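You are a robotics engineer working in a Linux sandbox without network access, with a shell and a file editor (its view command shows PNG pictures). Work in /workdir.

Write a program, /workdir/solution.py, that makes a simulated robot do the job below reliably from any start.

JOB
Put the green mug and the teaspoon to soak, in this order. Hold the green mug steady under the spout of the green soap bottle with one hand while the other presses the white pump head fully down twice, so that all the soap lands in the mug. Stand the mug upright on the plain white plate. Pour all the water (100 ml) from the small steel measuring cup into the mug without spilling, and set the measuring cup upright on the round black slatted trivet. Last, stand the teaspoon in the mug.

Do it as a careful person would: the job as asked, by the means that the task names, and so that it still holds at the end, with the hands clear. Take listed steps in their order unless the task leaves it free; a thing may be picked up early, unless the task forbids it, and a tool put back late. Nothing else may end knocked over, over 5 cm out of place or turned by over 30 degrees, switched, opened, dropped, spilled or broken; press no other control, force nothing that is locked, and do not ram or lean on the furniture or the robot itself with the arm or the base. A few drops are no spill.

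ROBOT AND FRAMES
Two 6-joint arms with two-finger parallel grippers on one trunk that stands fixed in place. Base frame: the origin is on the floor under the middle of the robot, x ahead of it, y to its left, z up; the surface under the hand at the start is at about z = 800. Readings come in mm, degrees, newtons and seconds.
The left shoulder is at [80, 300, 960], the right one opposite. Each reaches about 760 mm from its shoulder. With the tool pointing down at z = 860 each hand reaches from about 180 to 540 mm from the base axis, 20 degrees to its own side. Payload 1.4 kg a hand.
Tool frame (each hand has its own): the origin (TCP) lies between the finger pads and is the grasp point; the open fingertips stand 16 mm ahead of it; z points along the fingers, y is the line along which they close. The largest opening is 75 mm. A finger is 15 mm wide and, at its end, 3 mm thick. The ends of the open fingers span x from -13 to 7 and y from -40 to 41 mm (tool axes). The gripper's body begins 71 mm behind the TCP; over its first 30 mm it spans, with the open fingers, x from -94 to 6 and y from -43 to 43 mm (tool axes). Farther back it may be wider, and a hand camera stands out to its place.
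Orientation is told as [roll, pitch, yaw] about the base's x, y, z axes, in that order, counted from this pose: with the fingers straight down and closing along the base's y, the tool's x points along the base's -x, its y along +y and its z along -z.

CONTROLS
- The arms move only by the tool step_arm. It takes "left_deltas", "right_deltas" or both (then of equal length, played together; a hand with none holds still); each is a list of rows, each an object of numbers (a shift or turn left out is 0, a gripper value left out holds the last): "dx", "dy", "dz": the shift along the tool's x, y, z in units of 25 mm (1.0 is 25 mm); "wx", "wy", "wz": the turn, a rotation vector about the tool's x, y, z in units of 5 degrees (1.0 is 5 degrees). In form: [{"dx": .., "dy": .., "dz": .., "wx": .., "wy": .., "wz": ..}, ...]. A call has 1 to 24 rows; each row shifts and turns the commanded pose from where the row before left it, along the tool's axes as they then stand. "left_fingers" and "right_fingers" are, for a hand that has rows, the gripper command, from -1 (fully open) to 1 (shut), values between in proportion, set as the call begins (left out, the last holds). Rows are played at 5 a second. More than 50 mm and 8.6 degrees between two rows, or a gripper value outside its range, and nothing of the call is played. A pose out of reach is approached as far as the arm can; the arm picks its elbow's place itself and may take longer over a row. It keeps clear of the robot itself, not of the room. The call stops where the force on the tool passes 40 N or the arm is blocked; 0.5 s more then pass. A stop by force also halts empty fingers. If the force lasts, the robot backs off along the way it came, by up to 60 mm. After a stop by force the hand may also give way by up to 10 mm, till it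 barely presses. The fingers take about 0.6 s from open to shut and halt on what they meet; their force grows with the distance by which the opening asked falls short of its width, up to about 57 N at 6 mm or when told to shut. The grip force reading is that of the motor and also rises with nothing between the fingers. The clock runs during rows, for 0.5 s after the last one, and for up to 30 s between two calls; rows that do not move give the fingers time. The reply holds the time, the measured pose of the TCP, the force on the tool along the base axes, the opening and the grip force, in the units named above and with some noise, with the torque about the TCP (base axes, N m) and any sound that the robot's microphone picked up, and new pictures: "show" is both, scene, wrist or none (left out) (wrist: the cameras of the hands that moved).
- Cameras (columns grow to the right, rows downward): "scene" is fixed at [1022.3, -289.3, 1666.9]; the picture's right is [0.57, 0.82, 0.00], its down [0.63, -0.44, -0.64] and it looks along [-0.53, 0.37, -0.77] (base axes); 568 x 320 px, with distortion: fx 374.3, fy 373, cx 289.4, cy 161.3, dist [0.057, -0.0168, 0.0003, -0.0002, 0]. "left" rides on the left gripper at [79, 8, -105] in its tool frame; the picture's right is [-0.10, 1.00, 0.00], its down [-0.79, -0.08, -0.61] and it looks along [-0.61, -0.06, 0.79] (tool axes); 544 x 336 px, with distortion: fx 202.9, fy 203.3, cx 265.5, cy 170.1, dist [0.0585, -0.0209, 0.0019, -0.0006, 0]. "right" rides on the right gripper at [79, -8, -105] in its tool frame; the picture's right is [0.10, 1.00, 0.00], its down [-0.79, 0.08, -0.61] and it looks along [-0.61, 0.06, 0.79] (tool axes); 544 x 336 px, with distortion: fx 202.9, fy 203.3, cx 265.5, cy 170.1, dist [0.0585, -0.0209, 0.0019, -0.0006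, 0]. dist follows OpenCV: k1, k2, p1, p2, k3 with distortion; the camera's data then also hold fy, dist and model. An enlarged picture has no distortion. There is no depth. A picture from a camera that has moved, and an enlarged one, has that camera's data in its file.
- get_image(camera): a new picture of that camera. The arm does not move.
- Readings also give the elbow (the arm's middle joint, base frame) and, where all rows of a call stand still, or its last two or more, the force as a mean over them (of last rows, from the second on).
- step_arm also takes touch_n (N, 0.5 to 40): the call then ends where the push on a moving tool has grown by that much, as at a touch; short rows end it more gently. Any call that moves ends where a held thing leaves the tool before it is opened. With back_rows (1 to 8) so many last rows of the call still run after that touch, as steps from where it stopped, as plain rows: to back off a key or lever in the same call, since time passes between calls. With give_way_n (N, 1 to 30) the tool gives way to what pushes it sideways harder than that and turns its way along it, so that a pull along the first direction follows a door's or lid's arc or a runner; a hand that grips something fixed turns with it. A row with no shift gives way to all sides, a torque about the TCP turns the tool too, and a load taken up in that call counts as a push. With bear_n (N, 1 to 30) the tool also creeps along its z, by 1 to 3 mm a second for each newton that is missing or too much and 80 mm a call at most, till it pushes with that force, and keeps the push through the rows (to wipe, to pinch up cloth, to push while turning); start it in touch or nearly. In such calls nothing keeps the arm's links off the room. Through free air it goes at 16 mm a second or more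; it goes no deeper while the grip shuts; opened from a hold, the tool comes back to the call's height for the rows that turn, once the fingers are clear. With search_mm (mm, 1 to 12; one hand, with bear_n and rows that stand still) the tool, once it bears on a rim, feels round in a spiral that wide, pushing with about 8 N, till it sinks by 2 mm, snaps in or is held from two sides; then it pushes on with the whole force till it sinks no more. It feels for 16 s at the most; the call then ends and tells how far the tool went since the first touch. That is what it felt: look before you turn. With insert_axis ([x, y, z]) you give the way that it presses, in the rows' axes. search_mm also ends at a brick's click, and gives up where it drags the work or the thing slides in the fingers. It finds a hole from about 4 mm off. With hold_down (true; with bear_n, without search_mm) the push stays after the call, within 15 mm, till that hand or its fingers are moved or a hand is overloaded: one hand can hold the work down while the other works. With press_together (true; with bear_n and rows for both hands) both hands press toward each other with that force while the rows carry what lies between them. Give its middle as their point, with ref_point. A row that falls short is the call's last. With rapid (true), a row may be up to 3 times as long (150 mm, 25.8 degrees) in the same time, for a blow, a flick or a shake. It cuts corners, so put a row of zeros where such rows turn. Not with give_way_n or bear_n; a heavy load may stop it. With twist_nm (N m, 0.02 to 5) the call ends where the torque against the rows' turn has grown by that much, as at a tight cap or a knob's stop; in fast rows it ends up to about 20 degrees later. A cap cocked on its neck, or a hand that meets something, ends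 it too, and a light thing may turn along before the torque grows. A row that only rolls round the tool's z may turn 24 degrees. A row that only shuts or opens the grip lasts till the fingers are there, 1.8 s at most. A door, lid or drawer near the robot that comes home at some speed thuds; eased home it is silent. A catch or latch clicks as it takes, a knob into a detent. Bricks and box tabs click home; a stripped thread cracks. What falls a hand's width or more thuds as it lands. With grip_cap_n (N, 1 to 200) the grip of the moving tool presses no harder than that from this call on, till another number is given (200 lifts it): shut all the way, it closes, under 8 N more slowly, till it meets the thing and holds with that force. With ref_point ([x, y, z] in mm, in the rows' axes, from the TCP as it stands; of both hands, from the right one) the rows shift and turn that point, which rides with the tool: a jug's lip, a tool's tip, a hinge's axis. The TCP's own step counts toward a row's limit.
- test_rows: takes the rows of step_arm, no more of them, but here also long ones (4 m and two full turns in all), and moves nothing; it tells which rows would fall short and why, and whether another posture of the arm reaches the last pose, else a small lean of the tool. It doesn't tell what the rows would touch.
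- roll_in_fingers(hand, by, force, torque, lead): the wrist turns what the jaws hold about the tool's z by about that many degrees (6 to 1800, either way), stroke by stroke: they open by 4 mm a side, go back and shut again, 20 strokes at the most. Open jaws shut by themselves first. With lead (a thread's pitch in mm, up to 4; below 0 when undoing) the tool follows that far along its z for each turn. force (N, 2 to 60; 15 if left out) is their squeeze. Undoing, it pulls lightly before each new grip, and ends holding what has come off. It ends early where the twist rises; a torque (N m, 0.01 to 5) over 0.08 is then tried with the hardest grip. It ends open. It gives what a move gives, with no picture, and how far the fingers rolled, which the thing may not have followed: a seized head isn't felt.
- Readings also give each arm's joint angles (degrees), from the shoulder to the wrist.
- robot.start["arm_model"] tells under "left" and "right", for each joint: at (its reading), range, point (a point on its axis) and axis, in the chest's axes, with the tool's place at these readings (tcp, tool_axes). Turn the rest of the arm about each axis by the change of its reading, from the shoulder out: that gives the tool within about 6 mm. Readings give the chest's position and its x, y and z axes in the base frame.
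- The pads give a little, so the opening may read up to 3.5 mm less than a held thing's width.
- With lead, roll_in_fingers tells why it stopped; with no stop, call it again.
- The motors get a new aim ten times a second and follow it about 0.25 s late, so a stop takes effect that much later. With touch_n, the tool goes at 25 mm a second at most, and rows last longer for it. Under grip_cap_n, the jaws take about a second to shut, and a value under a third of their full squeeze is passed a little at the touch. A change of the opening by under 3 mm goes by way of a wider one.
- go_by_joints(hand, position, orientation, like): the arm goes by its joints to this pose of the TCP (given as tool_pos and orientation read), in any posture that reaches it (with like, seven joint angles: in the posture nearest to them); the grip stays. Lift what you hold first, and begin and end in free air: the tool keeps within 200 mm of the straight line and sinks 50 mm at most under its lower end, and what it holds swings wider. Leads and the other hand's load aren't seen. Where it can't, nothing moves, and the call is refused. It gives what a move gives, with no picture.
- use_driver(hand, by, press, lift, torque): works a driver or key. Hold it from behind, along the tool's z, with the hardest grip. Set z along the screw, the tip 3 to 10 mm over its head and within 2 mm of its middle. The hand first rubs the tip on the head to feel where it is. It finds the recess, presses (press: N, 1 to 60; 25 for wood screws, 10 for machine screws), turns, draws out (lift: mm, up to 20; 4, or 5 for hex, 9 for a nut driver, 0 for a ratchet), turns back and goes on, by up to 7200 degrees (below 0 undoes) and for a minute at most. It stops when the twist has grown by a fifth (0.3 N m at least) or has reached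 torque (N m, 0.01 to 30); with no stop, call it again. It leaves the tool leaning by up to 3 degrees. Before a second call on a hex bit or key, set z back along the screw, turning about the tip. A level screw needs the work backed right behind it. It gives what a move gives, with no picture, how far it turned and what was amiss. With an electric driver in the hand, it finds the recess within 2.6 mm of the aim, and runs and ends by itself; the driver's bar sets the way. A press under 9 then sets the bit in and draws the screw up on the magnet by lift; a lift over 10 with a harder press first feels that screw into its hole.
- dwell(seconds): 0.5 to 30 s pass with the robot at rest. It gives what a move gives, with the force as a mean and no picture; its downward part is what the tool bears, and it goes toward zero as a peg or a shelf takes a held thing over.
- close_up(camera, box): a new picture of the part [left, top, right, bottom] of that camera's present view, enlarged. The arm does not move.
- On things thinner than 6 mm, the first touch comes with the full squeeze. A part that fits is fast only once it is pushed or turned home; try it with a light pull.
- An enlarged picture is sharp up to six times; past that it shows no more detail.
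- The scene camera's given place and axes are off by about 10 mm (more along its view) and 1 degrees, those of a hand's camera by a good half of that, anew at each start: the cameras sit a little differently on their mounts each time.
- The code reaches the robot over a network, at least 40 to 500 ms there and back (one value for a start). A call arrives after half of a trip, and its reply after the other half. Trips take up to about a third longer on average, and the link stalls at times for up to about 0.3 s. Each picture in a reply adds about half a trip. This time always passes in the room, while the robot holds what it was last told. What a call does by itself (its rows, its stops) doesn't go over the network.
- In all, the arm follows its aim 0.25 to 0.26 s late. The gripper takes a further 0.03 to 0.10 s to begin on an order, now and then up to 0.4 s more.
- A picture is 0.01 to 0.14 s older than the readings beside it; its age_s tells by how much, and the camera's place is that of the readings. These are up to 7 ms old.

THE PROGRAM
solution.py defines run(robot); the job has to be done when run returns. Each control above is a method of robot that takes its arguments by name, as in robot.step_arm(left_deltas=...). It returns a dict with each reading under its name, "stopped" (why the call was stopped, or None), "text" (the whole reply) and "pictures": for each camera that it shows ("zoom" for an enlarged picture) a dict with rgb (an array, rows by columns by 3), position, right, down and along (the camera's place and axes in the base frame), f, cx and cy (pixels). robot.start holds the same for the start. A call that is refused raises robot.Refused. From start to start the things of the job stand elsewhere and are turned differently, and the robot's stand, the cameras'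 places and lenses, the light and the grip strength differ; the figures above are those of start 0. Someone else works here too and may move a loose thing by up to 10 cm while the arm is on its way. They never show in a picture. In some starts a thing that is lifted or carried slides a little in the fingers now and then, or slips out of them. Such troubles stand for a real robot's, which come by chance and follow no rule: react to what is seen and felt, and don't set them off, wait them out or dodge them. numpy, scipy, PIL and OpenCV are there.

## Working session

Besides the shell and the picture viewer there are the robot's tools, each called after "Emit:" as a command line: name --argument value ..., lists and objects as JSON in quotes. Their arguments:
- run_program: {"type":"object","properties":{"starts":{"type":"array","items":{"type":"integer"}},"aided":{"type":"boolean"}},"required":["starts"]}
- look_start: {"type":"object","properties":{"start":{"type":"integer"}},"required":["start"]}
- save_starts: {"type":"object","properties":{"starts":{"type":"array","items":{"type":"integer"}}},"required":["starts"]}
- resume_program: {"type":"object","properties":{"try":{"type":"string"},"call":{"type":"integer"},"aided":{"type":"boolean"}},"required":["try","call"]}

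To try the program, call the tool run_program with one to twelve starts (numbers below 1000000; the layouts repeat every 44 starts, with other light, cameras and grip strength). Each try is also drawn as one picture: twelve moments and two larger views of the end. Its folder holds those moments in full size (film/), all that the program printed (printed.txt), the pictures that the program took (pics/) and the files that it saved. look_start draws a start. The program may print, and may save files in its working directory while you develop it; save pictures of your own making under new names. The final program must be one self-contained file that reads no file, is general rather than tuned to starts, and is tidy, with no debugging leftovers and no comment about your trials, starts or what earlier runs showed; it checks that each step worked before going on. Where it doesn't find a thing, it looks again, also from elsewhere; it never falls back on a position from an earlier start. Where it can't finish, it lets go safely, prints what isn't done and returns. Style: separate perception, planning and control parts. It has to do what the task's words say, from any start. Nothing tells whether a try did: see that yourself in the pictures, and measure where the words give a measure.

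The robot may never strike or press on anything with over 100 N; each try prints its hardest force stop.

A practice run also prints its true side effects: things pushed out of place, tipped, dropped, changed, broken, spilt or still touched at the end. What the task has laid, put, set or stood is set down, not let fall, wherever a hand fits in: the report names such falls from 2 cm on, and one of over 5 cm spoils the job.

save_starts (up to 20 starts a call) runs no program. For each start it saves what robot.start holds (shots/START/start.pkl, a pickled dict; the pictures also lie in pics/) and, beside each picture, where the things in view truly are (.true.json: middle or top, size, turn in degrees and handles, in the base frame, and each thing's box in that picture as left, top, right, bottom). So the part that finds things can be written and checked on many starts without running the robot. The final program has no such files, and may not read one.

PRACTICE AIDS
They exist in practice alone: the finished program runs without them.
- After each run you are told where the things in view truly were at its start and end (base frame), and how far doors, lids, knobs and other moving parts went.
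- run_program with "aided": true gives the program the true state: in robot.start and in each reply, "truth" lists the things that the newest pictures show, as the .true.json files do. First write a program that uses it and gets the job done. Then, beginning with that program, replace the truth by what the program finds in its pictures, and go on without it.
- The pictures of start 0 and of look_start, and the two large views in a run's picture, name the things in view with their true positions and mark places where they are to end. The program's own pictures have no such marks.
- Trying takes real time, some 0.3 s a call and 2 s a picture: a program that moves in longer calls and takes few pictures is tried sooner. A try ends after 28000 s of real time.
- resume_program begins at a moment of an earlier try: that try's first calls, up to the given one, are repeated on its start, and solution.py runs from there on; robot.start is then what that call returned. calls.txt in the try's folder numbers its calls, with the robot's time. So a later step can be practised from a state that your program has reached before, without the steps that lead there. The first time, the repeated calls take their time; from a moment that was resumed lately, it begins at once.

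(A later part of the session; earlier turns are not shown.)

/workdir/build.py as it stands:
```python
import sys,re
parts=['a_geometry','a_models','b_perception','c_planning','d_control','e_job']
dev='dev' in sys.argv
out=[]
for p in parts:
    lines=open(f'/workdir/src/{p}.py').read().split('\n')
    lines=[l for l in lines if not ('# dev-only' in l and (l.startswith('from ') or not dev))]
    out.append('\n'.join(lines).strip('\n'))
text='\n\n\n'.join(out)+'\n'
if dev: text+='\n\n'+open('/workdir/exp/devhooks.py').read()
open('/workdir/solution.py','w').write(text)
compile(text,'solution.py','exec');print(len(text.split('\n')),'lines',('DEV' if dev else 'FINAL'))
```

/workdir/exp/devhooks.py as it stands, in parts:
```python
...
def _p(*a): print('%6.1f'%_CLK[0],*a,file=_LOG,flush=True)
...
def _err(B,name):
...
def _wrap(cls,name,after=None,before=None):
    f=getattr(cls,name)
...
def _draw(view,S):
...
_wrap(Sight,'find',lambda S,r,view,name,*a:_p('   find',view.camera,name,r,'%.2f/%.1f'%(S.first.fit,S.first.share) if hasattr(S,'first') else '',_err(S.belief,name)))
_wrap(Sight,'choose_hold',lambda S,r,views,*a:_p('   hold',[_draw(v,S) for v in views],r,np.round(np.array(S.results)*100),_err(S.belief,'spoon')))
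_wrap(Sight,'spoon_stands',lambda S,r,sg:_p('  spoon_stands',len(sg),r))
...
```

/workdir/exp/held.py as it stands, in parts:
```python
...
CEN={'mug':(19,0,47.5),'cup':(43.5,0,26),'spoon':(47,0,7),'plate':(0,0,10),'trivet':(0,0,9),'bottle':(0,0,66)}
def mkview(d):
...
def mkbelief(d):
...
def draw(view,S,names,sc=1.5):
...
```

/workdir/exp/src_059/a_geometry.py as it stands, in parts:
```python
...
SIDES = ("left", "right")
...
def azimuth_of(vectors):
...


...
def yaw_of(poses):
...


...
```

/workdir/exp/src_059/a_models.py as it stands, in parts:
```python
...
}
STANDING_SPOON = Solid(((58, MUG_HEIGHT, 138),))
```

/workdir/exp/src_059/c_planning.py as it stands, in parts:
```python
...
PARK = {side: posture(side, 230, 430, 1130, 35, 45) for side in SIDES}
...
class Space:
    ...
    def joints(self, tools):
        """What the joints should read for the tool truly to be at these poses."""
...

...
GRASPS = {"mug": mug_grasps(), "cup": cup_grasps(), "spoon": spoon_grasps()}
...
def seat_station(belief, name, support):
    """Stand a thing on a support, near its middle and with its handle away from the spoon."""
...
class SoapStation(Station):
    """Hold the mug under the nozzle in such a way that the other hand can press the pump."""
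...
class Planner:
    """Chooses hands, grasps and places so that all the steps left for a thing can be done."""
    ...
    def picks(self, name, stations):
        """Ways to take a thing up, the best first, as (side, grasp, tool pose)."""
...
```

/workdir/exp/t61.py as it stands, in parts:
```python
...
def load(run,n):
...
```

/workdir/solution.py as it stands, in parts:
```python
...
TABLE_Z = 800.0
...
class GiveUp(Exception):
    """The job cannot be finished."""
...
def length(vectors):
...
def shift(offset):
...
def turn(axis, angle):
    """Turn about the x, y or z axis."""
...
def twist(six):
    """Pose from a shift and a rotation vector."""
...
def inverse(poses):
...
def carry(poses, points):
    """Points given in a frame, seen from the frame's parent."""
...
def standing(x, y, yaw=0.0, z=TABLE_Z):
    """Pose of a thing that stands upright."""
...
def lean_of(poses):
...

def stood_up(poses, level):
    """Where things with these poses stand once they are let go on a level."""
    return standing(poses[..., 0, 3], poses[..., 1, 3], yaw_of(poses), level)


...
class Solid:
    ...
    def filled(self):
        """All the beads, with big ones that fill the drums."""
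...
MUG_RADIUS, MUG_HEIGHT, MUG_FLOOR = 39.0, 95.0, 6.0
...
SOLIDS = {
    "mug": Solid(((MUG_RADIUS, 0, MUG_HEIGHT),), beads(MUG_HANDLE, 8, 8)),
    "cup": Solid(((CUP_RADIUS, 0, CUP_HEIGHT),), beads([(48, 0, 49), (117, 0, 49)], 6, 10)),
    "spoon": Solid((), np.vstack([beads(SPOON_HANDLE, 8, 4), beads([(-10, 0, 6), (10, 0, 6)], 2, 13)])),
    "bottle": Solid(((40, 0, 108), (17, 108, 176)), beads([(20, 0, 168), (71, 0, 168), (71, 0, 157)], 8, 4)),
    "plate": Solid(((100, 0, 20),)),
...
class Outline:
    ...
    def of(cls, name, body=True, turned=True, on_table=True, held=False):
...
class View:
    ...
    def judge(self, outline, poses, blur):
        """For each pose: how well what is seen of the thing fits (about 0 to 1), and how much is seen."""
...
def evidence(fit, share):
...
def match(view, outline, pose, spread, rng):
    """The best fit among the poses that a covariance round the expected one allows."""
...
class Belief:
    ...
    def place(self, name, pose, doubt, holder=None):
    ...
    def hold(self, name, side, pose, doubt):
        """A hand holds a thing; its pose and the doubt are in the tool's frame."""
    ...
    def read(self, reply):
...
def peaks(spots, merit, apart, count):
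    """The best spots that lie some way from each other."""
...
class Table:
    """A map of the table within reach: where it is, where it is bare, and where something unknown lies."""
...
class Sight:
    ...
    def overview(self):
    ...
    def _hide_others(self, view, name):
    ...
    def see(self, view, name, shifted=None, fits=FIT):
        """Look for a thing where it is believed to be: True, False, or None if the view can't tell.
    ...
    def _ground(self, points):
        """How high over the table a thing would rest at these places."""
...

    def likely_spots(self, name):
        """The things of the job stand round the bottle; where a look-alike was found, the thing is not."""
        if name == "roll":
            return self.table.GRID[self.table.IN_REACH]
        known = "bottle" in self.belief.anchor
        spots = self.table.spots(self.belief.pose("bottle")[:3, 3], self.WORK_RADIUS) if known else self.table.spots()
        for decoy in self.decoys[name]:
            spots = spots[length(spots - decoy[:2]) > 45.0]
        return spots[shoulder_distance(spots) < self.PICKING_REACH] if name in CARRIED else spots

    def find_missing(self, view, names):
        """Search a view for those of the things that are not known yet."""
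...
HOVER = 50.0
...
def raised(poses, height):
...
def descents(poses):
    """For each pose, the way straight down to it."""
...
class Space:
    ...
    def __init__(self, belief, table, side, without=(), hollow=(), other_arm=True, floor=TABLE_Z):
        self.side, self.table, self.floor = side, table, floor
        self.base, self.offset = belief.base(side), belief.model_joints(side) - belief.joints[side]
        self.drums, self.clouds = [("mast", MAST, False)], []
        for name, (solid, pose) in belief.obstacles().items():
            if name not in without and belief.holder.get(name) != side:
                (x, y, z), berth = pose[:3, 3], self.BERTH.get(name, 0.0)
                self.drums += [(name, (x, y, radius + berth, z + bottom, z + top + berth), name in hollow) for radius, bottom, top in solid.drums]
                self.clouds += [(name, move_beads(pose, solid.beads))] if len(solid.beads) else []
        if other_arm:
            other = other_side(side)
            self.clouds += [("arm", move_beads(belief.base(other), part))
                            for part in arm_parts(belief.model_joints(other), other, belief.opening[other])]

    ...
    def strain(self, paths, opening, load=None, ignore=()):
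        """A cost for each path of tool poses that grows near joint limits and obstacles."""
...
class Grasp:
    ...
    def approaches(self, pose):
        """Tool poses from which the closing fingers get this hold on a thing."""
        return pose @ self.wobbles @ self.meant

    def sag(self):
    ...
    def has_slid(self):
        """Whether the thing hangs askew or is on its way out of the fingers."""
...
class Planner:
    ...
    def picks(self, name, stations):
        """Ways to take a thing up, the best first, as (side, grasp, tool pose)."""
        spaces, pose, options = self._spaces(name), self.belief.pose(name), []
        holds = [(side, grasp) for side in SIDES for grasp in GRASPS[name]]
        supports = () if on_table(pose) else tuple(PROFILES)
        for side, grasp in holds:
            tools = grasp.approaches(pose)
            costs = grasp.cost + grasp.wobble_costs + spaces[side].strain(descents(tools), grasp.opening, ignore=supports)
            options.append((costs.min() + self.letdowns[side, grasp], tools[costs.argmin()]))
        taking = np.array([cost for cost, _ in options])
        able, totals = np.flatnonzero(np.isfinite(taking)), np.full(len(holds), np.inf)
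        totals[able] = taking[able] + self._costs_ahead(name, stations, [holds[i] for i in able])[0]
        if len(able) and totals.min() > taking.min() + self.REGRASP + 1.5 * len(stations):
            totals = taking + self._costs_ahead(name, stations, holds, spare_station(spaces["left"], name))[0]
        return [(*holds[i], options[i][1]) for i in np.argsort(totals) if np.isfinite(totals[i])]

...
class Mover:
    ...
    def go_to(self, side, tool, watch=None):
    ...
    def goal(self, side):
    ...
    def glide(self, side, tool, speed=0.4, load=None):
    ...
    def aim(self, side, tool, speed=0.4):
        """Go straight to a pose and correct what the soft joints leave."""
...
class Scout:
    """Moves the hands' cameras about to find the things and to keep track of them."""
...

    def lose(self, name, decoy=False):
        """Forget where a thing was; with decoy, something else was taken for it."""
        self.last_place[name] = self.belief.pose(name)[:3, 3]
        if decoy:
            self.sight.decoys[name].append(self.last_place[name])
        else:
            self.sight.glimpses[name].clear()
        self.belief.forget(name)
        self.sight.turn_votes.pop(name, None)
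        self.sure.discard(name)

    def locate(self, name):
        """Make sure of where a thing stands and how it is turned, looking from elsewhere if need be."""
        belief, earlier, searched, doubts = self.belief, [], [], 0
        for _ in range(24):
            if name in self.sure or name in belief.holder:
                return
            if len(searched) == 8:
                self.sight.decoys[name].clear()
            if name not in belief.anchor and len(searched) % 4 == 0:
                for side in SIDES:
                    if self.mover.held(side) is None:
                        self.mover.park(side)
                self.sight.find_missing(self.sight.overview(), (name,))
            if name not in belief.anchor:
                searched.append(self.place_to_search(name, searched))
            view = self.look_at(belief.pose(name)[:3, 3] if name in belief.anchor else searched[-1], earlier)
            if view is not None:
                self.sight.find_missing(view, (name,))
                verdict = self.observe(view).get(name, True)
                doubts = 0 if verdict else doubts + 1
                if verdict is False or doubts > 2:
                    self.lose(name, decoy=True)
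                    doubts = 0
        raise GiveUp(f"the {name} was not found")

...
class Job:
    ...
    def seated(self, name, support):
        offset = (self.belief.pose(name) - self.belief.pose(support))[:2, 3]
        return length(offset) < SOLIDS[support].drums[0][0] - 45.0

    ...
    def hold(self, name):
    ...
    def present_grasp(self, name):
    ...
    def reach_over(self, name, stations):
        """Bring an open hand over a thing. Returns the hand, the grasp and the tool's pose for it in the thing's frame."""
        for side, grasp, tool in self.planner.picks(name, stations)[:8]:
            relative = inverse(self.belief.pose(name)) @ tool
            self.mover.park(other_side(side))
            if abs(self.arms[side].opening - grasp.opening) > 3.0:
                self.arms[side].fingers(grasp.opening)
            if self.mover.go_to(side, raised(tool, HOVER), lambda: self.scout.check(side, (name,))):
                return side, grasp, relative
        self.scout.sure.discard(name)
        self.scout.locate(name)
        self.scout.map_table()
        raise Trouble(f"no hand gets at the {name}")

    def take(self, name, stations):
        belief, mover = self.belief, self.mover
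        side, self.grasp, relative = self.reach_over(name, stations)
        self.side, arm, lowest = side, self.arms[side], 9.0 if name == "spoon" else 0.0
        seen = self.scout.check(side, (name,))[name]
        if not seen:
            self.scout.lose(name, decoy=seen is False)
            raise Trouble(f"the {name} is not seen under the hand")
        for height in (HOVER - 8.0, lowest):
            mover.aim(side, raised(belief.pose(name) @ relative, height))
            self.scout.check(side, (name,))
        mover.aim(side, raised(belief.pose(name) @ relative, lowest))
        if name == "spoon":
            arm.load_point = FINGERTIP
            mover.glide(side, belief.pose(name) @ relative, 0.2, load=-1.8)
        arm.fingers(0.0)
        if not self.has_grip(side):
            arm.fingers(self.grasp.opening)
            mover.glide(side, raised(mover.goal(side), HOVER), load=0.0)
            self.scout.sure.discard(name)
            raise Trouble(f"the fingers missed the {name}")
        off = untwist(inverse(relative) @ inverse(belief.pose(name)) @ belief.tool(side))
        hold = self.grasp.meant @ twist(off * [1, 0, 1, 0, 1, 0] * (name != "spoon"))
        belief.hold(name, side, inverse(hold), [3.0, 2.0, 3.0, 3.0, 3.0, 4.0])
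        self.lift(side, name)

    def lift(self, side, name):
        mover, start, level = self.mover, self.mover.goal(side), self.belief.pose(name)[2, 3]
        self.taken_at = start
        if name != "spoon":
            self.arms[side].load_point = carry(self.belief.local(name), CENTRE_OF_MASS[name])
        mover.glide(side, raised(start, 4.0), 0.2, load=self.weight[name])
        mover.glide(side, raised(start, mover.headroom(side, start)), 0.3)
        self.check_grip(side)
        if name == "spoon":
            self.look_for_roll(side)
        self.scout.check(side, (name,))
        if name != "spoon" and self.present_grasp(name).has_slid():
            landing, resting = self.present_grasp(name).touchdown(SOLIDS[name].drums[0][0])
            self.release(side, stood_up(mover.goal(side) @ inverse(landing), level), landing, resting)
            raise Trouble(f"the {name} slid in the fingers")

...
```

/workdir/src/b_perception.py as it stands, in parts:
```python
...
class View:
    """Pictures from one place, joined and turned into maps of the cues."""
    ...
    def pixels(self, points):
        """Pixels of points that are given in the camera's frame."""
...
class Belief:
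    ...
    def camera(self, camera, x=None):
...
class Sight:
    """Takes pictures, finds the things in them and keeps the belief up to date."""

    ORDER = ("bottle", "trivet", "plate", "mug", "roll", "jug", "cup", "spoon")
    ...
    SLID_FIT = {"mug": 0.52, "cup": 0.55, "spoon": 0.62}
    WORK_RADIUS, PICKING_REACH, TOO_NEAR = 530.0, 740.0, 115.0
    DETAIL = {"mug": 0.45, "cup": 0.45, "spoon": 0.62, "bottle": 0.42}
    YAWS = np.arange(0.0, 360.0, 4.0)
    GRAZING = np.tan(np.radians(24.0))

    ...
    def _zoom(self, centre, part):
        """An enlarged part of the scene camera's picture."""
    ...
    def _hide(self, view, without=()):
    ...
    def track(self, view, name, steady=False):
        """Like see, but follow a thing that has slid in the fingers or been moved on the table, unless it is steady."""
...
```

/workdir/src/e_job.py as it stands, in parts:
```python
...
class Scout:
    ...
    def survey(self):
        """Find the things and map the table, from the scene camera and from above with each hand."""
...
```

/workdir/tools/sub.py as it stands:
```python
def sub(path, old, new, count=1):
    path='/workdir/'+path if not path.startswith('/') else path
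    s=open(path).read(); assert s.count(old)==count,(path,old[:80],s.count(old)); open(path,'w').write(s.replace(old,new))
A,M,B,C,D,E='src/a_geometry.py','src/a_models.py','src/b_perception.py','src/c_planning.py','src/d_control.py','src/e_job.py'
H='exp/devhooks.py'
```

View /workdir/view/a.png

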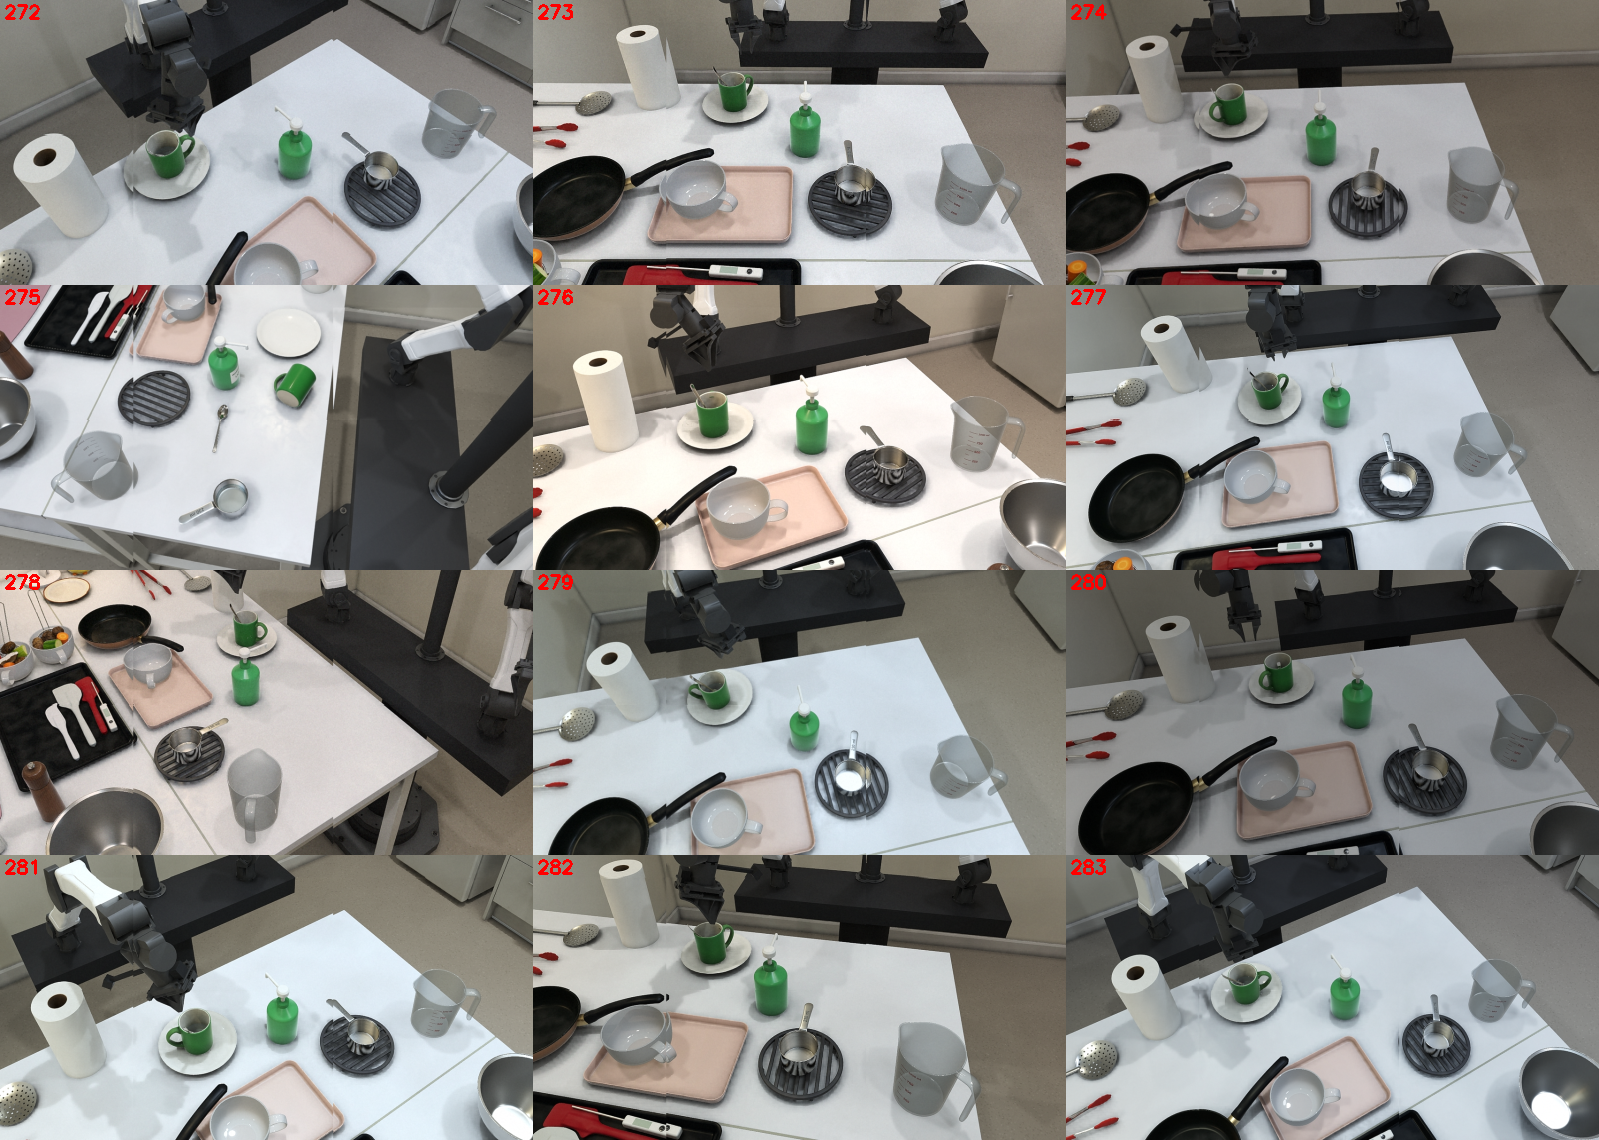

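View /workdir/runs/066_start275/film.png

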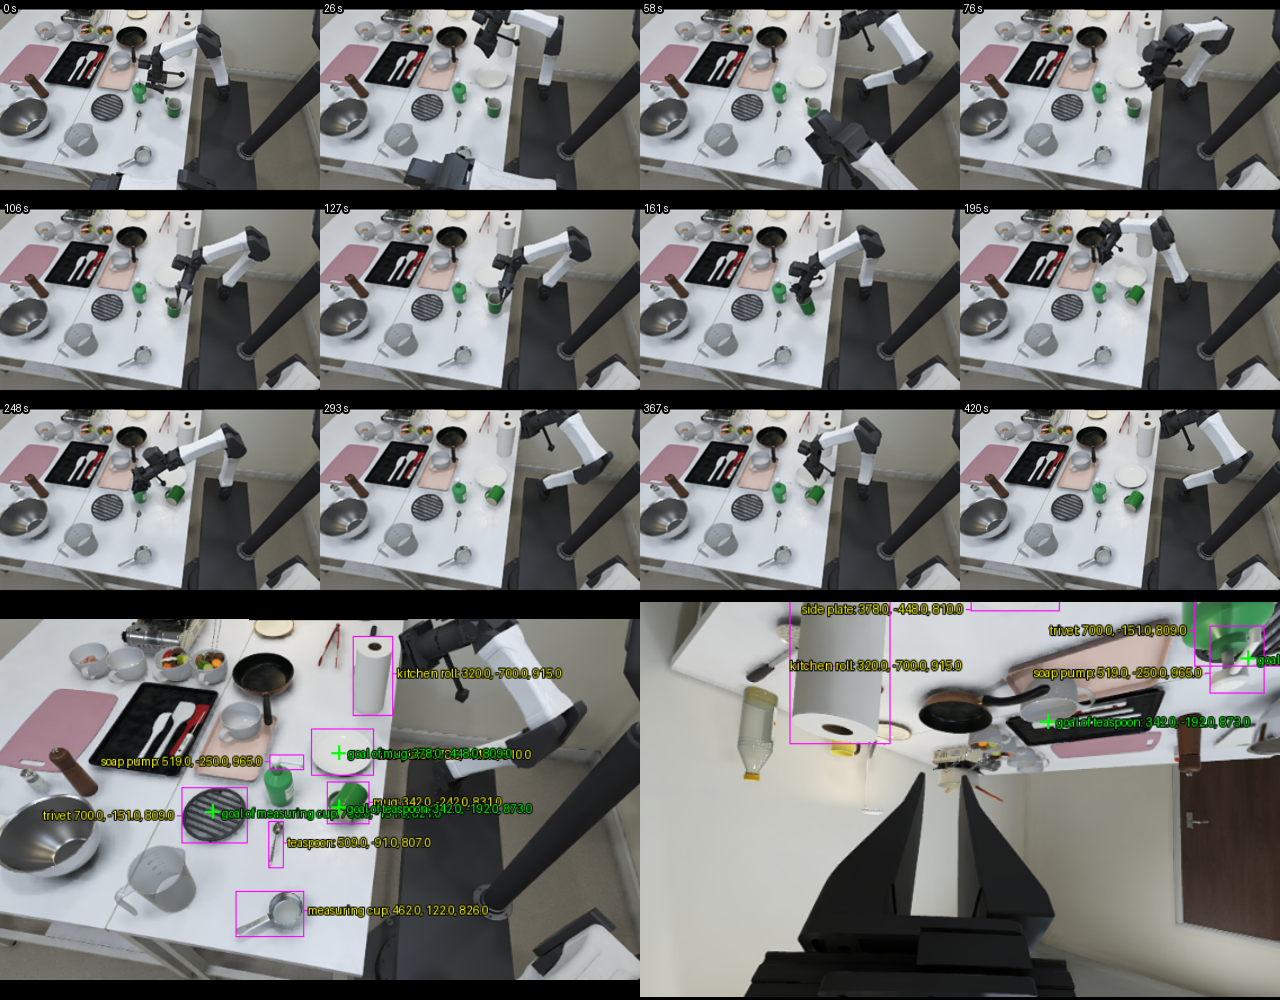

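```bash
cd /workdir && cp -r src exp/src_066 && PYTHONPATH=tools:$PYTHONPATH python3 - <<'E'
from sub import *
def rep(f,a,b):
    s=open(f).read();assert s.count(a)==1,(s.count(a),a);open(f,'w').write(s.replace(a,b))
G,M,B,C,J=('/workdir/src/%s.py'%n for n in('a_geometry','a_models','b_perception','c_planning','e_job'))
rep(G,'''def stood_up(poses, level):''','''def lies(pose):
    """Whether a vessel is on its side."""
    return lean_of(pose) > 45.0


def stood_up(poses, level):''')
rep(B,'''    def likely_spots(self, name):''','''    def find_fallen_mug(self, view, near):
        """Search round a place for the mug on its side; if it is there, the belief has it from now on."""
        spots = self.table.spots(near, 170.0)
        spots = spots[(np.round(spots / Table.STEP) % 2 == 0).all(1)]
        if not len(spots):
            return
        eye, outline = self._hide_others(view, "mug"), Outline.of("mug", turned=False)
        places = standing(*spots.T[..., None], self.YAWS[::4], TABLE_Z + self._ground(np.c_[spots, 0 * spots[:, 0]])[:, None])
        poses = (places @ shift([-MUG_HEIGHT / 2.0, 0.0, MUG_RADIUS]) @ turn("y", 90.0)).reshape(-1, 4, 4)
        merit = evidence(*view.judge(outline, eye @ poses, np.clip(5.0 * view.f / length(carry(eye, near)), 2.0, 7.0)))
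        spread = np.diag(np.square([3.0, 7.0, 7.0, 8.0, 3.0, 0.1]))
        pose, found = max(((pose, match(view, outline, eye @ pose, spread, self.rng)) for pose in poses[peaks(poses[:, :3, 3], merit, 15.0, 6)]),
                          key=lambda pair: evidence(pair[1].fit, pair[1].share))
        self.last = self.first = found  # dev-only
        if found.fit > self.FIRST_FIT["mug"] and found.share > 0.5:
            self.belief.place("mug", pose @ twist(found.step), [4.0, 25.0, 25.0, 6.0, 4.0, 0.1])
            self.turn_votes["mug"] = np.zeros(len(self.YAWS))
            self.see(view, "mug")

    def likely_spots(self, name):''')
rep(C,'''            if name not in without and belief.holder.get(name) != side:
                (x, y, z), berth''','''            if name not in without and belief.holder.get(name) != side:
                solid = Solid((), solid.filled()) if lies(pose) else solid
                (x, y, z), berth''')
rep(C,'''            tools = grasp.approaches(pose)
            costs = grasp.cost + grasp.wobble_costs + spaces[side].strain(descents(tools), grasp.opening, ignore=supports)
            options.append((costs.min() + self.letdowns[side, grasp], tools[costs.argmin()]))
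''','''            paths = grasp.approaches(pose)
            costs = grasp.cost + grasp.wobble_costs + spaces[side].strain(paths, grasp.opening, ignore=supports)
            costs[lies(pose) & (paths[:, -1, 2, 3] < pose[2, 3] - 8.0)] = np.inf
            options.append((costs.min() + self.letdowns[side, grasp], paths[costs.argmin(), -1]))
''')
rep(C,'''        """Tool poses from which the closing fingers get this hold on a thing."""
        return pose @ self.wobbles @ self.meant
''','''        """Ways of the tool, down the thing's own axis, to poses from which the closing fingers get this hold."""
        return pose @ descents(self.wobbles @ self.meant)
''')
rep(C,'''"""Ways to take a thing up, the best first, as (side, grasp, tool pose)."""''','''"""Ways to take a thing up, the best first, as (side, grasp, tool pose). A fallen mug is taken by its upper half."""''')
rep(J,'''    def lose(self, name, decoy=False):''','''    def search(self, view, name):
        """Search a view for a thing that is not known. A mug that has been lost may have fallen over."""
        self.sight.find_missing(view, (name,))
        if name == "mug" and name in self.last_place and name not in self.belief.anchor:
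            self.sight.find_fallen_mug(view, self.last_place[name])

    def lose(self, name, decoy=False):''')
rep(J,'''                self.sight.find_missing(self.sight.overview(), (name,))''','''                self.search(self.sight.overview(), name)''')
rep(J,'''                self.sight.find_missing(view, (name,))
                verdict''','''                self.search(view, name)
                verdict''')
rep(J,'''        return length(offset) < SOLIDS[support].drums[0][0] - 45.0''','''        return length(offset) < SOLIDS[support].drums[0][0] - 45.0 and not lies(self.belief.pose(name))''')
rep(J,'''self.mover.go_to(side, raised(tool, HOVER), lambda''','''self.mover.go_to(side, self.belief.pose(name) @ raised(relative, HOVER), lambda''')
rep(J,'''            mover.aim(side, raised(belief.pose(name) @ relative, height))''','''            mover.aim(side, belief.pose(name) @ raised(relative, height))''')
rep(J,'''        mover.aim(side, raised(belief.pose(name) @ relative, lowest))''','''        mover.aim(side, belief.pose(name) @ raised(relative, lowest))''')
rep(J,'''            mover.glide(side, raised(mover.goal(side), HOVER), load=0.0)
            self.scout.sure''','''            mover.glide(side, belief.pose(name) @ raised(relative, HOVER), load=0.0)
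            self.scout.sure''')
rep(J,'''        mover, start, level = self.mover, self.mover.goal(side), self.belief.pose(name)[2, 3]
''','''        mover, start, seat = self.mover, self.mover.goal(side), self.belief.pose(name)
        if lies(seat) and self.strokes:
            self.doubts.append(f"the {name} fell over with soap in it")
''')
rep(J,'''        if name != "spoon" and self.present_grasp(name).has_slid():''','''        if name != "spoon" and not lies(seat) and self.present_grasp(name).has_slid():''')
rep(J,'''stood_up(mover.goal(side) @ inverse(landing), level), landing, resting)
            raise''','''stood_up(mover.goal(side) @ inverse(landing), seat[2, 3]), landing, resting)
            raise''')
H='/workdir/exp/devhooks.py'
rep(H,"_wrap(Sight,'choose_hold'","_wrap(Sight,'find_fallen_mug',lambda S,r,view,near:_p('   fallen',view.camera,'mug' in S.belief.anchor,'%.2f/%.1f'%(S.first.fit,S.first.share),_err(S.belief,'mug'),_draw(view,S)))\n_wrap(Sight,'choose_hold'")
E
grep -n "approaches" src/*.py; cat > exp/resume_tail.py <<'E'

# ---- resume test: begin anew from a moment at which the mug lies on its side ----
_run2=run
_sv=Scout.survey
def _sv2(s):
    s.last_place['mug']=np.array(NEAR(s.robot));_sv(s)
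Scout.survey=_sv2
def NEAR(r): return [340.,-220.,850.] if r.start['right_tool_pos'][1]<-100 else [500.,50.,850.]
_ds=Job.do_step
def _ds2(J):
    if len(J.finished)>=STEPS: raise GiveUp('test over')
    _ds(J)
Job.do_step=_ds2
STEPS=2
def run(robot):
    class R:
        Refused=robot.Refused
        def __getattr__(s,k): return getattr(robot,k)
    r=R();st=dict(robot.dwell(seconds=0.5));st['pictures']={c:robot.get_image(camera=c)['pictures'][c] for c in('scene','left','right')};r.start=st
    _run2(r)
E
python3 build.py dev && cat exp/resume_tail.py >> solution.py; grep -n "go_by_joints" runs/066_start275/calls.txt | head; sed -n '/go_by_joints/,+12p' runs/066_start275/calls.txt | head -16 | tr '\n' '|'; ls -d runs/*_start213; grep -n go_by runs/*_start213/calls.txt | head -3; cat runs/051_start213/printed.txt
```

```text
src/c_planning.py:334:    def approaches(self, pose):
src/c_planning.py:622:            paths = grasp.approaches(pose)
2681 lines DEV
113:113 139.2 s go_by_joints
114:114 140.1 s go_by_joints
113 139.2 s go_by_joints|114 140.1 s go_by_joints|115 142.2 s step_arm|116 142.6 s test_rows|117 144.9 s step_arm|118 145.2 s test_rows|119 146.3 s step_arm|120 146.6 s test_rows|121 151.7 s step_arm|122 151.9 s close_up|123 152.2 s close_up|124 152.6 s close_up|125 152.9 s close_up|runs/051_start213
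soap in the mug: the right arm was stopped: stopped in row 10 (right hand): the held thing left the tool; the commanded pose is now the measured one
Giving up: the mug was not found
Not done: soap in the mug, mug on the plate, water in the mug, measuring cup on the trivet, teaspoon in the mug
```

```bash
cd /workdir && cat > exp/lying_plan.py <<'E'
from held import *
from e_job import *
import time
from multiprocessing import Pool
bd,td=pickle.load(open('/workdir/runs/065_start264/belief19.pkl','rb'))
def one(a):
    x,y,h,roll=a
    B=mkbelief(dict(belief=bd));T=Table();T.__dict__.update(td)
    B.place('mug',standing(x,y,h)@shift([-47.5,0,39])@turn('y',90)@turn('z',roll),np.ones(6));P=Planner(B,T)
    t=time.time();pk=P.picks('mug',[SoapStation(P),seat_station(B,'mug','plate')])
    if not pk: return '%s none'%(a,)
    sd,g,tool=pk[0];i=GRASPS['mug'].index(g)
    return '%s %s grasp %d (az %d tilt %d) z %d tilt %d totals %s n %d %.0fs'%(a,sd,i,azimuth_of(g.meant[:3,3]),180-lean_of(g.meant),tool[2,3],180-lean_of(tool),P.totals[:2],len(pk),time.time()-t)
print('\n'.join(Pool(2).map(one,[(x,y,h,65*(-1)**(h//45)) for x,y in((480,30),(380,-60)) for h in range(0,360,45)]+[(541,44,30,65)])))
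E
cd exp && time python3 lying_plan.py
```

```text
(480, 30, 0, 65) none
(480, 30, 45, -65) none
(480, 30, 90, 65) none
(480, 30, 135, -65) right grasp 89 (az -59 tilt 58) z 860 tilt 45 totals [4.3 4.8] n 11 2s
(480, 30, 180, 65) right grasp 38 (az 150 tilt 45) z 869 tilt 66 totals [5.6 5.6] n 7 1s
(480, 30, 225, -65) left grasp 54 (az 180 tilt 58) z 854 tilt 39 totals [4. 4.] n 9 2s
(480, 30, 270, 65) right grasp 24 (az 90 tilt 58) z 872 tilt 68 totals [4.8 5.9] n 7 2s
(480, 30, 315, -65) right grasp 64 (az -149 tilt 58) z 869 tilt 60 totals [4.4 4.8] n 5 2s
(380, -60, 0, 65) none
(380, -60, 45, -65) left grasp 79 (az -90 tilt 58) z 872 tilt 68 totals [4.1 5.2] n 5 1s
(380, -60, 90, 65) left grasp 39 (az 150 tilt 58) z 869 tilt 60 totals [6.2 6.6] n 5 1s
(380, -60, 135, -65) right grasp 89 (az -59 tilt 58) z 860 tilt 45 totals [4.3 4.6] n 11 2s
(380, -60, 180, 65) left grasp 15 (az 59 tilt 65) z 860 tilt 41 totals [11.8 13. ] n 2 1s
(380, -60, 225, -65) left grasp 64 (az -149 tilt 58) z 869 tilt 60 totals [4. 5.] n 5 1s
(380, -60, 270, 65) right grasp 14 (az 59 tilt 58) z 860 tilt 45 totals [4.9 5.6] n 9 2s
(380, -60, 315, -65) right grasp 54 (az 180 tilt 58) z 854 tilt 39 totals [4.7 4.9] n 6 3s
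(541, 44, 30, 65) none
real	0m13.048s
user	0m22.625s
sys	0m0.197s
```

Emit:
resume_program --try "066_start275" --call 119 --aided true

```text
start 275: the program ran to its end; ended at 1103 s after 751 calls; force stops 0; side effects: stored mug tipped; picture: runs/067_start275/film.png
truly, at the start (base frame, mm): mug middle [333.0, -197.0, 847.0], turned -41.0 degrees; soap pump middle [519.0, -250.0, 965.0], slid to -0.0 (shut 0.0, open 13.0); side plate middle [378.0, -448.0, 810.0], turned 7.0 degrees; measuring cup middle [462.0, 122.0, 826.0], turned 38.0 degrees; trivet middle [700.0, -151.0, 809.0], turned 167.0 degrees; teaspoon middle [509.0, -91.0, 807.0], turned -87.0 degrees; soap bottle middle [530.0, -250.0, 866.0], turned 0.0 degrees; small tray middle [717.0, -424.0, 810.0], turned 90.0 degrees; plastic cup middle [723.0, -474.0, 841.0], turned 65.0 degrees; measuring jug middle [730.0, 100.0, 872.0], turned 50.0 degrees; kitchen roll middle [320.0, -700.0, 915.0], turned 90.0 degrees
truly, at the end (base frame, mm): mug middle [394.0, -208.0, 845.0], turned -33.0 degrees; soap pump middle [519.0, -250.0, 965.0], slid to -0.0 (shut 0.0, open 13.0); side plate middle [378.0, -448.0, 810.0], turned 7.0 degrees; measuring cup middle [462.0, 122.0, 826.0], turned 38.0 degrees; trivet middle [700.0, -151.0, 809.0], turned 167.0 degrees; teaspoon middle [509.0, -91.0, 807.0], turned -87.0 degrees; kitchen roll middle [320.0, -700.0, 915.0], turned 90.0 degrees
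truly, parts that move: soap pump slides from 0 (shut) to 13 (open) mm: -0 at the start, -0 to -0 on the way, -0 at the end
Giving up: the mug was not found
Not done: soap in the mug, mug on the plate, water in the mug, measuring cup on the trivet, teaspoon in the mug
```

```bash
cd /workdir; grep -v "step \|settled\|route" runs/067_start275/log.txt | cut -c1-170 | grep -n "fallen\|find .* mug\|MOVED\|mug:" | head -40; python3 - <<'E'
import re,subprocess
ns=[int(l.split()[-1]) for l in open('/workdir/runs/067_start275/log.txt') if 'fallen' in l][:6]
subprocess.run(['python3','tools/grid.py','view/a.png','3','0.55']+['runs/067_start275/v%03d.jpg'%n for n in ns],cwd='/workdir')
E
```

```text
4: 147.6    find scene mug False 0.23/0.2 
7: 147.6    find left mug False 0.19/0.4 
10: 147.6    find right mug False 0.26/0.3 
15: 178.1    find scene mug False 0.25/0.2 
21: 197.5    find left mug False 0.12/0.2 
23: 202.6    find left mug False 0.20/0.4 
25: 208.0    find left mug False 0.10/0.2 
27: 217.2    find right mug False 0.33/0.3 
29: 222.6    find right mug False 0.19/1.0 
31: 227.7    find right mug False 0.30/0.2 
32: 233.2    find scene mug False 0.00/0.4 
33: 233.2    fallen scene True 0.58/1.0 err[ -8  -3 -23] y5 tilt 89/41 10
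35: 247.0    find right mug False 0.23/0.3 err[ -8  -3 -23] y5 tilt 89/41
36: 247.0    view 11 right mug:0.58/1.0/0,F0.10/0.9/2,F0.19/0.9/8 bottle:?0.29/0.9/0,?0.27/0.9/0 cup:0.76/1.0/0 spoon:?0.73/0.2/0,?0.68/0.2/0 ['mug']
37: 255.2    find scene mug False -0.00/0.4 
38: 255.2    fallen scene True 0.59/1.0 err[ -8  -3 -24] y69 tilt 89/41 12
40: 268.8    view 13 right mug:0.57/1.0/0,?0.41/1.0/12,?0.38/1.0/4 bottle:0.80/0.6/0 trivet:0.90/1.0/1 plate:0.27/0.9/3 roll:0.56/0.9/0 jug:?0.50/0.3/3 spoon:0.78/1.0/1 ['mu
42: 277.9    find right mug False 0.31/0.8 err[ -8  -2 -24] y69 tilt 89/41
43: 277.9    view 14 right trivet:F0.22/0.7/0 mug:F-0.08/0.9/4,F0.01/0.8/7 jug:?0.63/0.3/1 cup:0.84/0.6/0 spoon:?0.34/0.7/1,?0.30/0.7/1 ['mug']
44: 286.0    find scene mug False 0.08/0.4 
45: 286.0    fallen scene True 0.60/1.0 err[ -8  -3 -24] y160 tilt 90/41 15
47: 301.8    find left mug False 0.18/0.5 err[ -8  -3 -24] y160 tilt 90/41
48: 301.8    view 16 left mug:0.58/1.0/0,F0.14/1.0/0,F0.13/1.0/1 roll:?-0.07/1.0/13 ['mug']
49: 311.7    find scene mug False 0.14/0.3 
50: 311.7    fallen scene True 0.57/1.0 err[ -8  -3 -24] y154 tilt 90/41 17
52: 323.8    view 18 right mug:0.57/1.0/0,?0.00/0.5/1,?0.00/0.5/1 trivet:?0.06/0.3/1 jug:0.61/1.0/0 cup:0.79/0.9/0 ['mug']
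54: 331.7    find right mug False 0.26/0.4 err[ -8  -3 -24] y138 tilt 90/41
55: 331.7    view 19 right bottle:F0.22/0.7/1 trivet:?0.53/0.9/1 mug:F-0.21/0.7/3,F0.05/1.0/9 jug:0.53/0.7/0 cup:0.55/1.0/0 spoon:0.67/0.9/5 ['mug']
56: 339.3    find scene mug False 0.08/0.4 
57: 339.3    fallen scene True 0.57/1.0 err[ -8  -3 -24] y-175 tilt 90/41 20
59: 353.6    find left mug False 0.29/0.4 err[ -8  -3 -24] y-178 tilt 90/41
60: 353.6    view 21 left mug:0.58/1.0/0,F0.14/0.9/3,F0.16/0.9/4 bottle:?0.38/1.0/1 plate:0.41/0.7/3 roll:?0.51/0.4/0 ['mug']
61: 362.8    find scene mug False 0.08/0.4 
62: 362.8    fallen scene True 0.59/1.0 err[ -8  -3 -24] y0 tilt 89/41 22
64: 377.0    find right mug False 0.28/0.5 err[ -8  -3 -24] y0 tilt 89/41
65: 377.0    view 23 right mug:0.56/1.0/0,F-0.06/0.7/1,F-0.03/0.7/1 jug:?0.69/0.4/0 spoon:?0.27/1.0/1,?0.24/1.0/0 ['mug']
66: 386.0    find scene mug False 0.13/0.4 
67: 386.0    fallen scene True 0.59/1.0 err[ -8  -3 -24] y94 tilt 90/41 24
69: 399.4    view 25 right mug:0.57/1.0/0,?0.38/1.0/3,?0.39/1.0/3 bottle:0.66/0.4/0 trivet:0.89/0.4/2 plate:0.76/0.5/0 jug:0.63/1.0/4 cup:0.76/0.7/0 spoon:0.58/0.9/0 ['mug']
71: 406.4    view 26 right bottle:?0.26/0.3/0 trivet:0.77/1.0/2 plate:0.65/1.0/0 mug:?0.27/0.7/7,?0.32/0.7/3 roll:0.45/1.0/0 jug:0.60/0.8/7 spoon:0.53/1.0/0 ['mug']
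```

View /workdir/runs/067_start275/film.png

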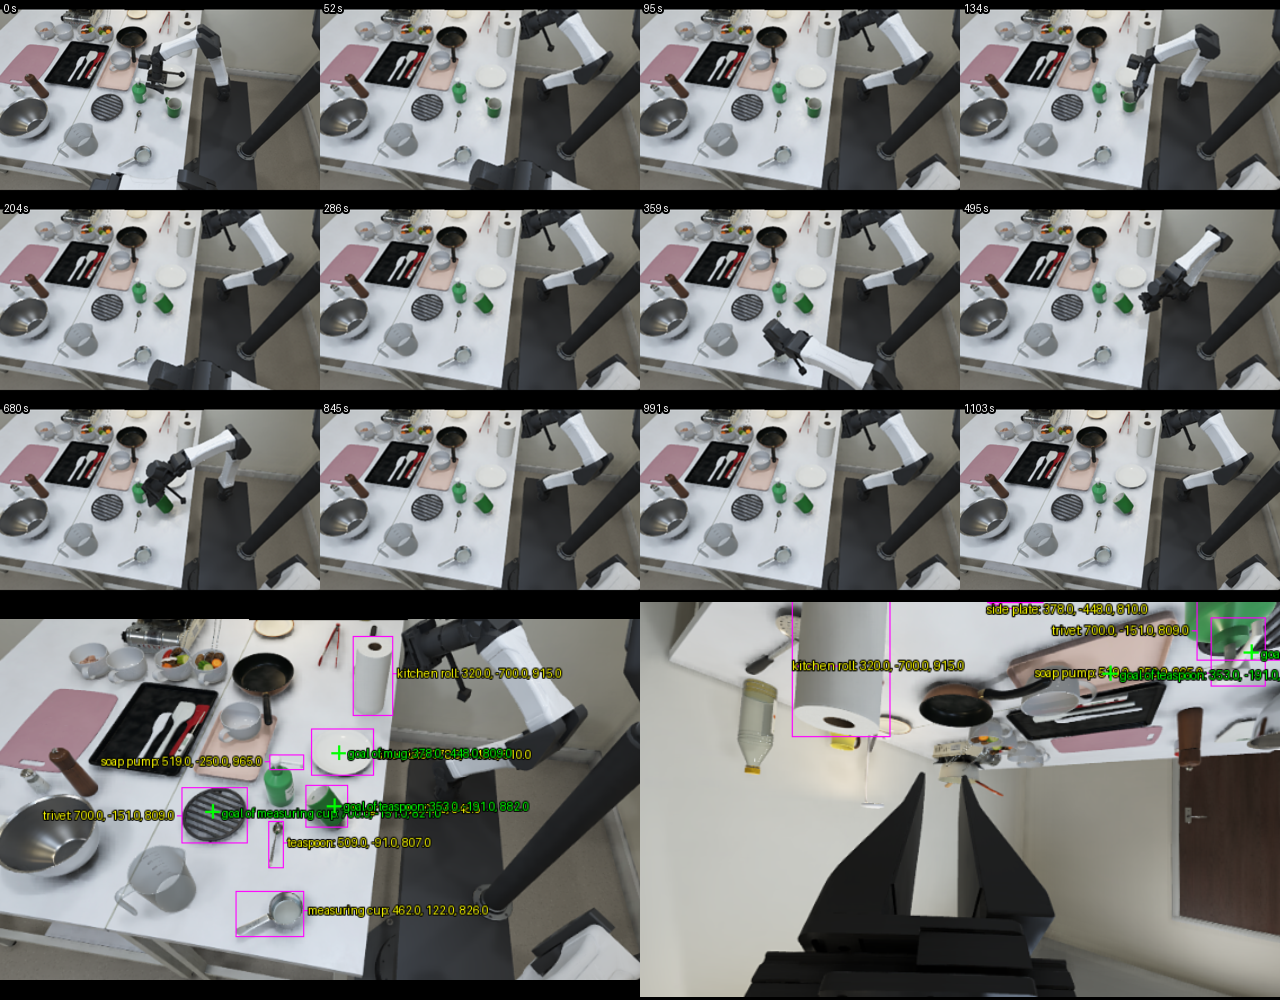

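```bash
cd /workdir && python3 - <<'E'
def rep(f,a,b):
    s=open(f).read();assert s.count(a)==1,(s.count(a),a);open(f,'w').write(s.replace(a,b))
G,M,B,C,J=('/workdir/src/%s.py'%n for n in('a_geometry','a_models','b_perception','c_planning','e_job'))
rep(G,'''    """Whether a vessel is on its side."""
    return lean_of(pose) > 45.0''','''    """Whether a vessel has fallen over."""
    return lean_of(pose) > 30.0''')
rep(M,'''STANDING_SPOON =''','''# A fallen mug rests propped on its handle, or on its side.
FALLEN_MUG = np.array([shift([0, 0, -2]) @ turn("y", 41.0) @ shift([-37, 0, 0]), shift([-MUG_HEIGHT / 2, 0, MUG_RADIUS]) @ turn("y", 90.0)])
STANDING_SPOON =''')
s=open(B).read();a=s.index('    def find_fallen_mug');b=s.index('    def likely_spots')
s=s[:a]+'''    def find_fallen_mug(self, view, near):
        """Search round a place for the mug where it has fallen over; if it is there, the belief has it from now on."""
        spots = self.table.spots(near, 170.0)
        spots = spots[(np.round(spots / Table.STEP) % 2 == 0).all(1)]
        if not len(spots):
            return
        eye, outline = self._hide_others(view, "mug"), Outline.of("mug", turned=False)
        places = standing(*spots.T[..., None], self.YAWS[::4], TABLE_Z + self._ground(np.c_[spots, 0 * spots[:, 0]])[:, None])
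        blur, spread = np.clip(5.0 * view.f / length(carry(eye, near)), 2.0, 7.0), np.diag(np.square([5.0, 7.0, 6.0, 7.0, 3.0, 5.0]))
        matches = [(pose, match(view, outline, eye @ pose, spread, self.rng)) for poses in places.reshape(-1, 4, 4) @ FALLEN_MUG[:, None]
                   for pose in poses[peaks(poses[:, :3, 3], evidence(*view.judge(outline, eye @ poses, blur)), 15.0, 5)]]
        pose, found = max(matches, key=lambda pair: evidence(pair[1].fit, pair[1].share))
        self.last = self.first = found  # dev-only
        if found.fit > self.FALLEN_FIT and found.share > 0.5:
            self.belief.place("mug", pose @ twist(found.step * [1, 1, 1, 1, 1, 0]), [15.0, 20.0, 20.0, 5.0, 4.0, 5.0])
            if lean_of(pose) > 65.0:
                self.turn_votes["mug"] = np.zeros(len(self.YAWS))
            self.see(view, "mug")

'''+s[b:]
s=s.replace('''    WORK_RADIUS, PICKING_REACH''','''    FALLEN_FIT = 0.6
    WORK_RADIUS, PICKING_REACH''',1)
open(B,'w').write(s)
rep(C,"costs[lies(pose) & (paths[:, -1, 2, 3] < pose[2, 3] - 8.0)] = np.inf","costs[lies(pose) & (paths[:, -1, 2, 3] < TABLE_Z + 35.0)] = np.inf")
rep(C,"A fallen mug is taken by its upper half.","A fallen mug is taken well over the table.")
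E
cat > exp/lying_see.py <<'E'
from held import *
from e_job import *
import json,os,time
from PIL import Image
def pic(f):
    p=json.load(open(f[:-4]+'.json'));p['rgb']=np.array(Image.open(f).convert('RGB'));return p
def overview(run):
    f=sorted(glob.glob(f'/workdir/runs/{run}/pics/*_zoom.png'),key=lambda s:int(s.split('/')[-1].split('_')[0]))[-9:]
    return View('scene',[pic(x) for x in f])
def one(a):
    run,brun,near,ns=a;out=[];ims=[]
    d=pickle.load(open(sorted(glob.glob(f'/workdir/runs/{brun}/track*.pkl'))[ns[0]],'rb'));B=mkbelief(d);B.anchor.pop('mug',None)
    for sd in SIDES: B.joints[sd]=PARK[sd]
    S=Sight(None,B);v=overview(run);t=time.time();S.find_fallen_mug(v,np.array(near))
    out.append('%s fit %.2f/%.1f %.0fs'%(run,S.first.fit,S.first.share,time.time()-t))
    if 'mug' not in B.anchor: return out,ims
    P=B.pose('mug');out.append('  centre %s lean %d yaw %d votes %s'%(carry(P,CEN['mug']),lean_of(P),yaw_of(P),list(S.turn_votes)))
    c=np.int32(v.pixels(carry(inverse(B.camera('scene'))@P,[0,0,47.]))*1.5);ims.append(draw(v,S,['mug'])[c[1]-120:c[1]+120,c[0]-120:c[0]+120])
    if run==brun:
        for f in sorted(glob.glob(f'/workdir/runs/{brun}/track*.pkl'))[ns[0]:ns[1]]:
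            d=pickle.load(open(f,'rb'));B2=mkbelief(d);B2.place('mug',P,[6,6,6,3,3,4]);S2=Sight(None,B2);S2.last=None;v2=mkview(d);r=S2.track(v2,'mug')
            out.append('   %s %s %s'%(d['camera'],r,'' if S2.last is None else '%.2f/%.1f lean %d'%(S2.last.fit,S2.last.share,lean_of(B2.pose('mug')))))
    Pl=Planner(B,S.table);Pl.table.survey(v,S._hide(v),np.zeros((0,4)));pk=Pl.picks('mug',[SoapStation(Pl),seat_station(B,'mug','plate')])
    out.append('  picks %d %s %s'%(len(pk),Pl.totals[:3],[(sd,int(azimuth_of(g.meant[:3,3])),int(180-lean_of(g.meant)),int(180-lean_of(t))) for sd,g,t in pk[:3]]))
    return out,ims
from multiprocessing import Pool
R=Pool(2).map(one,[('067_start275','067_start275',[340,-220,850.],(7,15)),('065_start264','065_start264',[500,50,850.],(19,27)),('066_start275','067_start275',[340,-220,850.],(7,8))],1)
for o,_ in R: print('\n'.join(o))
Image.fromarray(np.hstack([i for _,ims in R for i in ims])).save('/workdir/view/a.png')
E
cd exp && time timeout 100 python3 lying_see.py
```

```text
067_start275 fit 0.93/1.0 2s
  centre [ 398.4 -212.   832. ] lean 41 yaw -17 votes []
   right True 0.82/1.0 lean 39
   right True 0.88/0.8 lean 40
   right True 0.81/0.6 lean 38
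   right True 0.66/0.8 lean 40
   right True 0.87/0.6 lean 39
   left True 0.51/1.0 lean 39
   right True 0.71/0.5 lean 40
   right True 0.69/0.7 lean 36
  picks 4 [7.5 9.5 9.7] [('right', 90, 58, 16), ('right', 59, 58, 27), ('right', 59, 65, 33)]
065_start264 fit 0.91/0.6 2s
  centre [551.2  46.9 844.7] lean 45 yaw 79 votes []
   left True 0.75/1.0 lean 47
   left True 0.59/0.8 lean 45
   left None 
   left None 0.45/0.4 lean 45
   left True 0.73/0.7 lean 46
   left None 0.58/0.3 lean 45
   left True 0.62/0.8 lean 46
   left None 
  picks 6 [4.3 4.7 5.1] [('left', 59, 58, 27), ('left', 150, 58, 86), ('left', 59, 45, 22)]
066_start275 fit 0.86/1.0 2s
  centre [ 325.5 -233.3  826.5] lean 85 yaw -114 votes ['mug']
  picks 17 [4.1 4.2 4.3] [('right', 119, 58, 38), ('right', 119, 45, 47), ('right', -120, 58, 39)]
real	0m9.922s
user	0m15.643s
sys	0m0.379s
```

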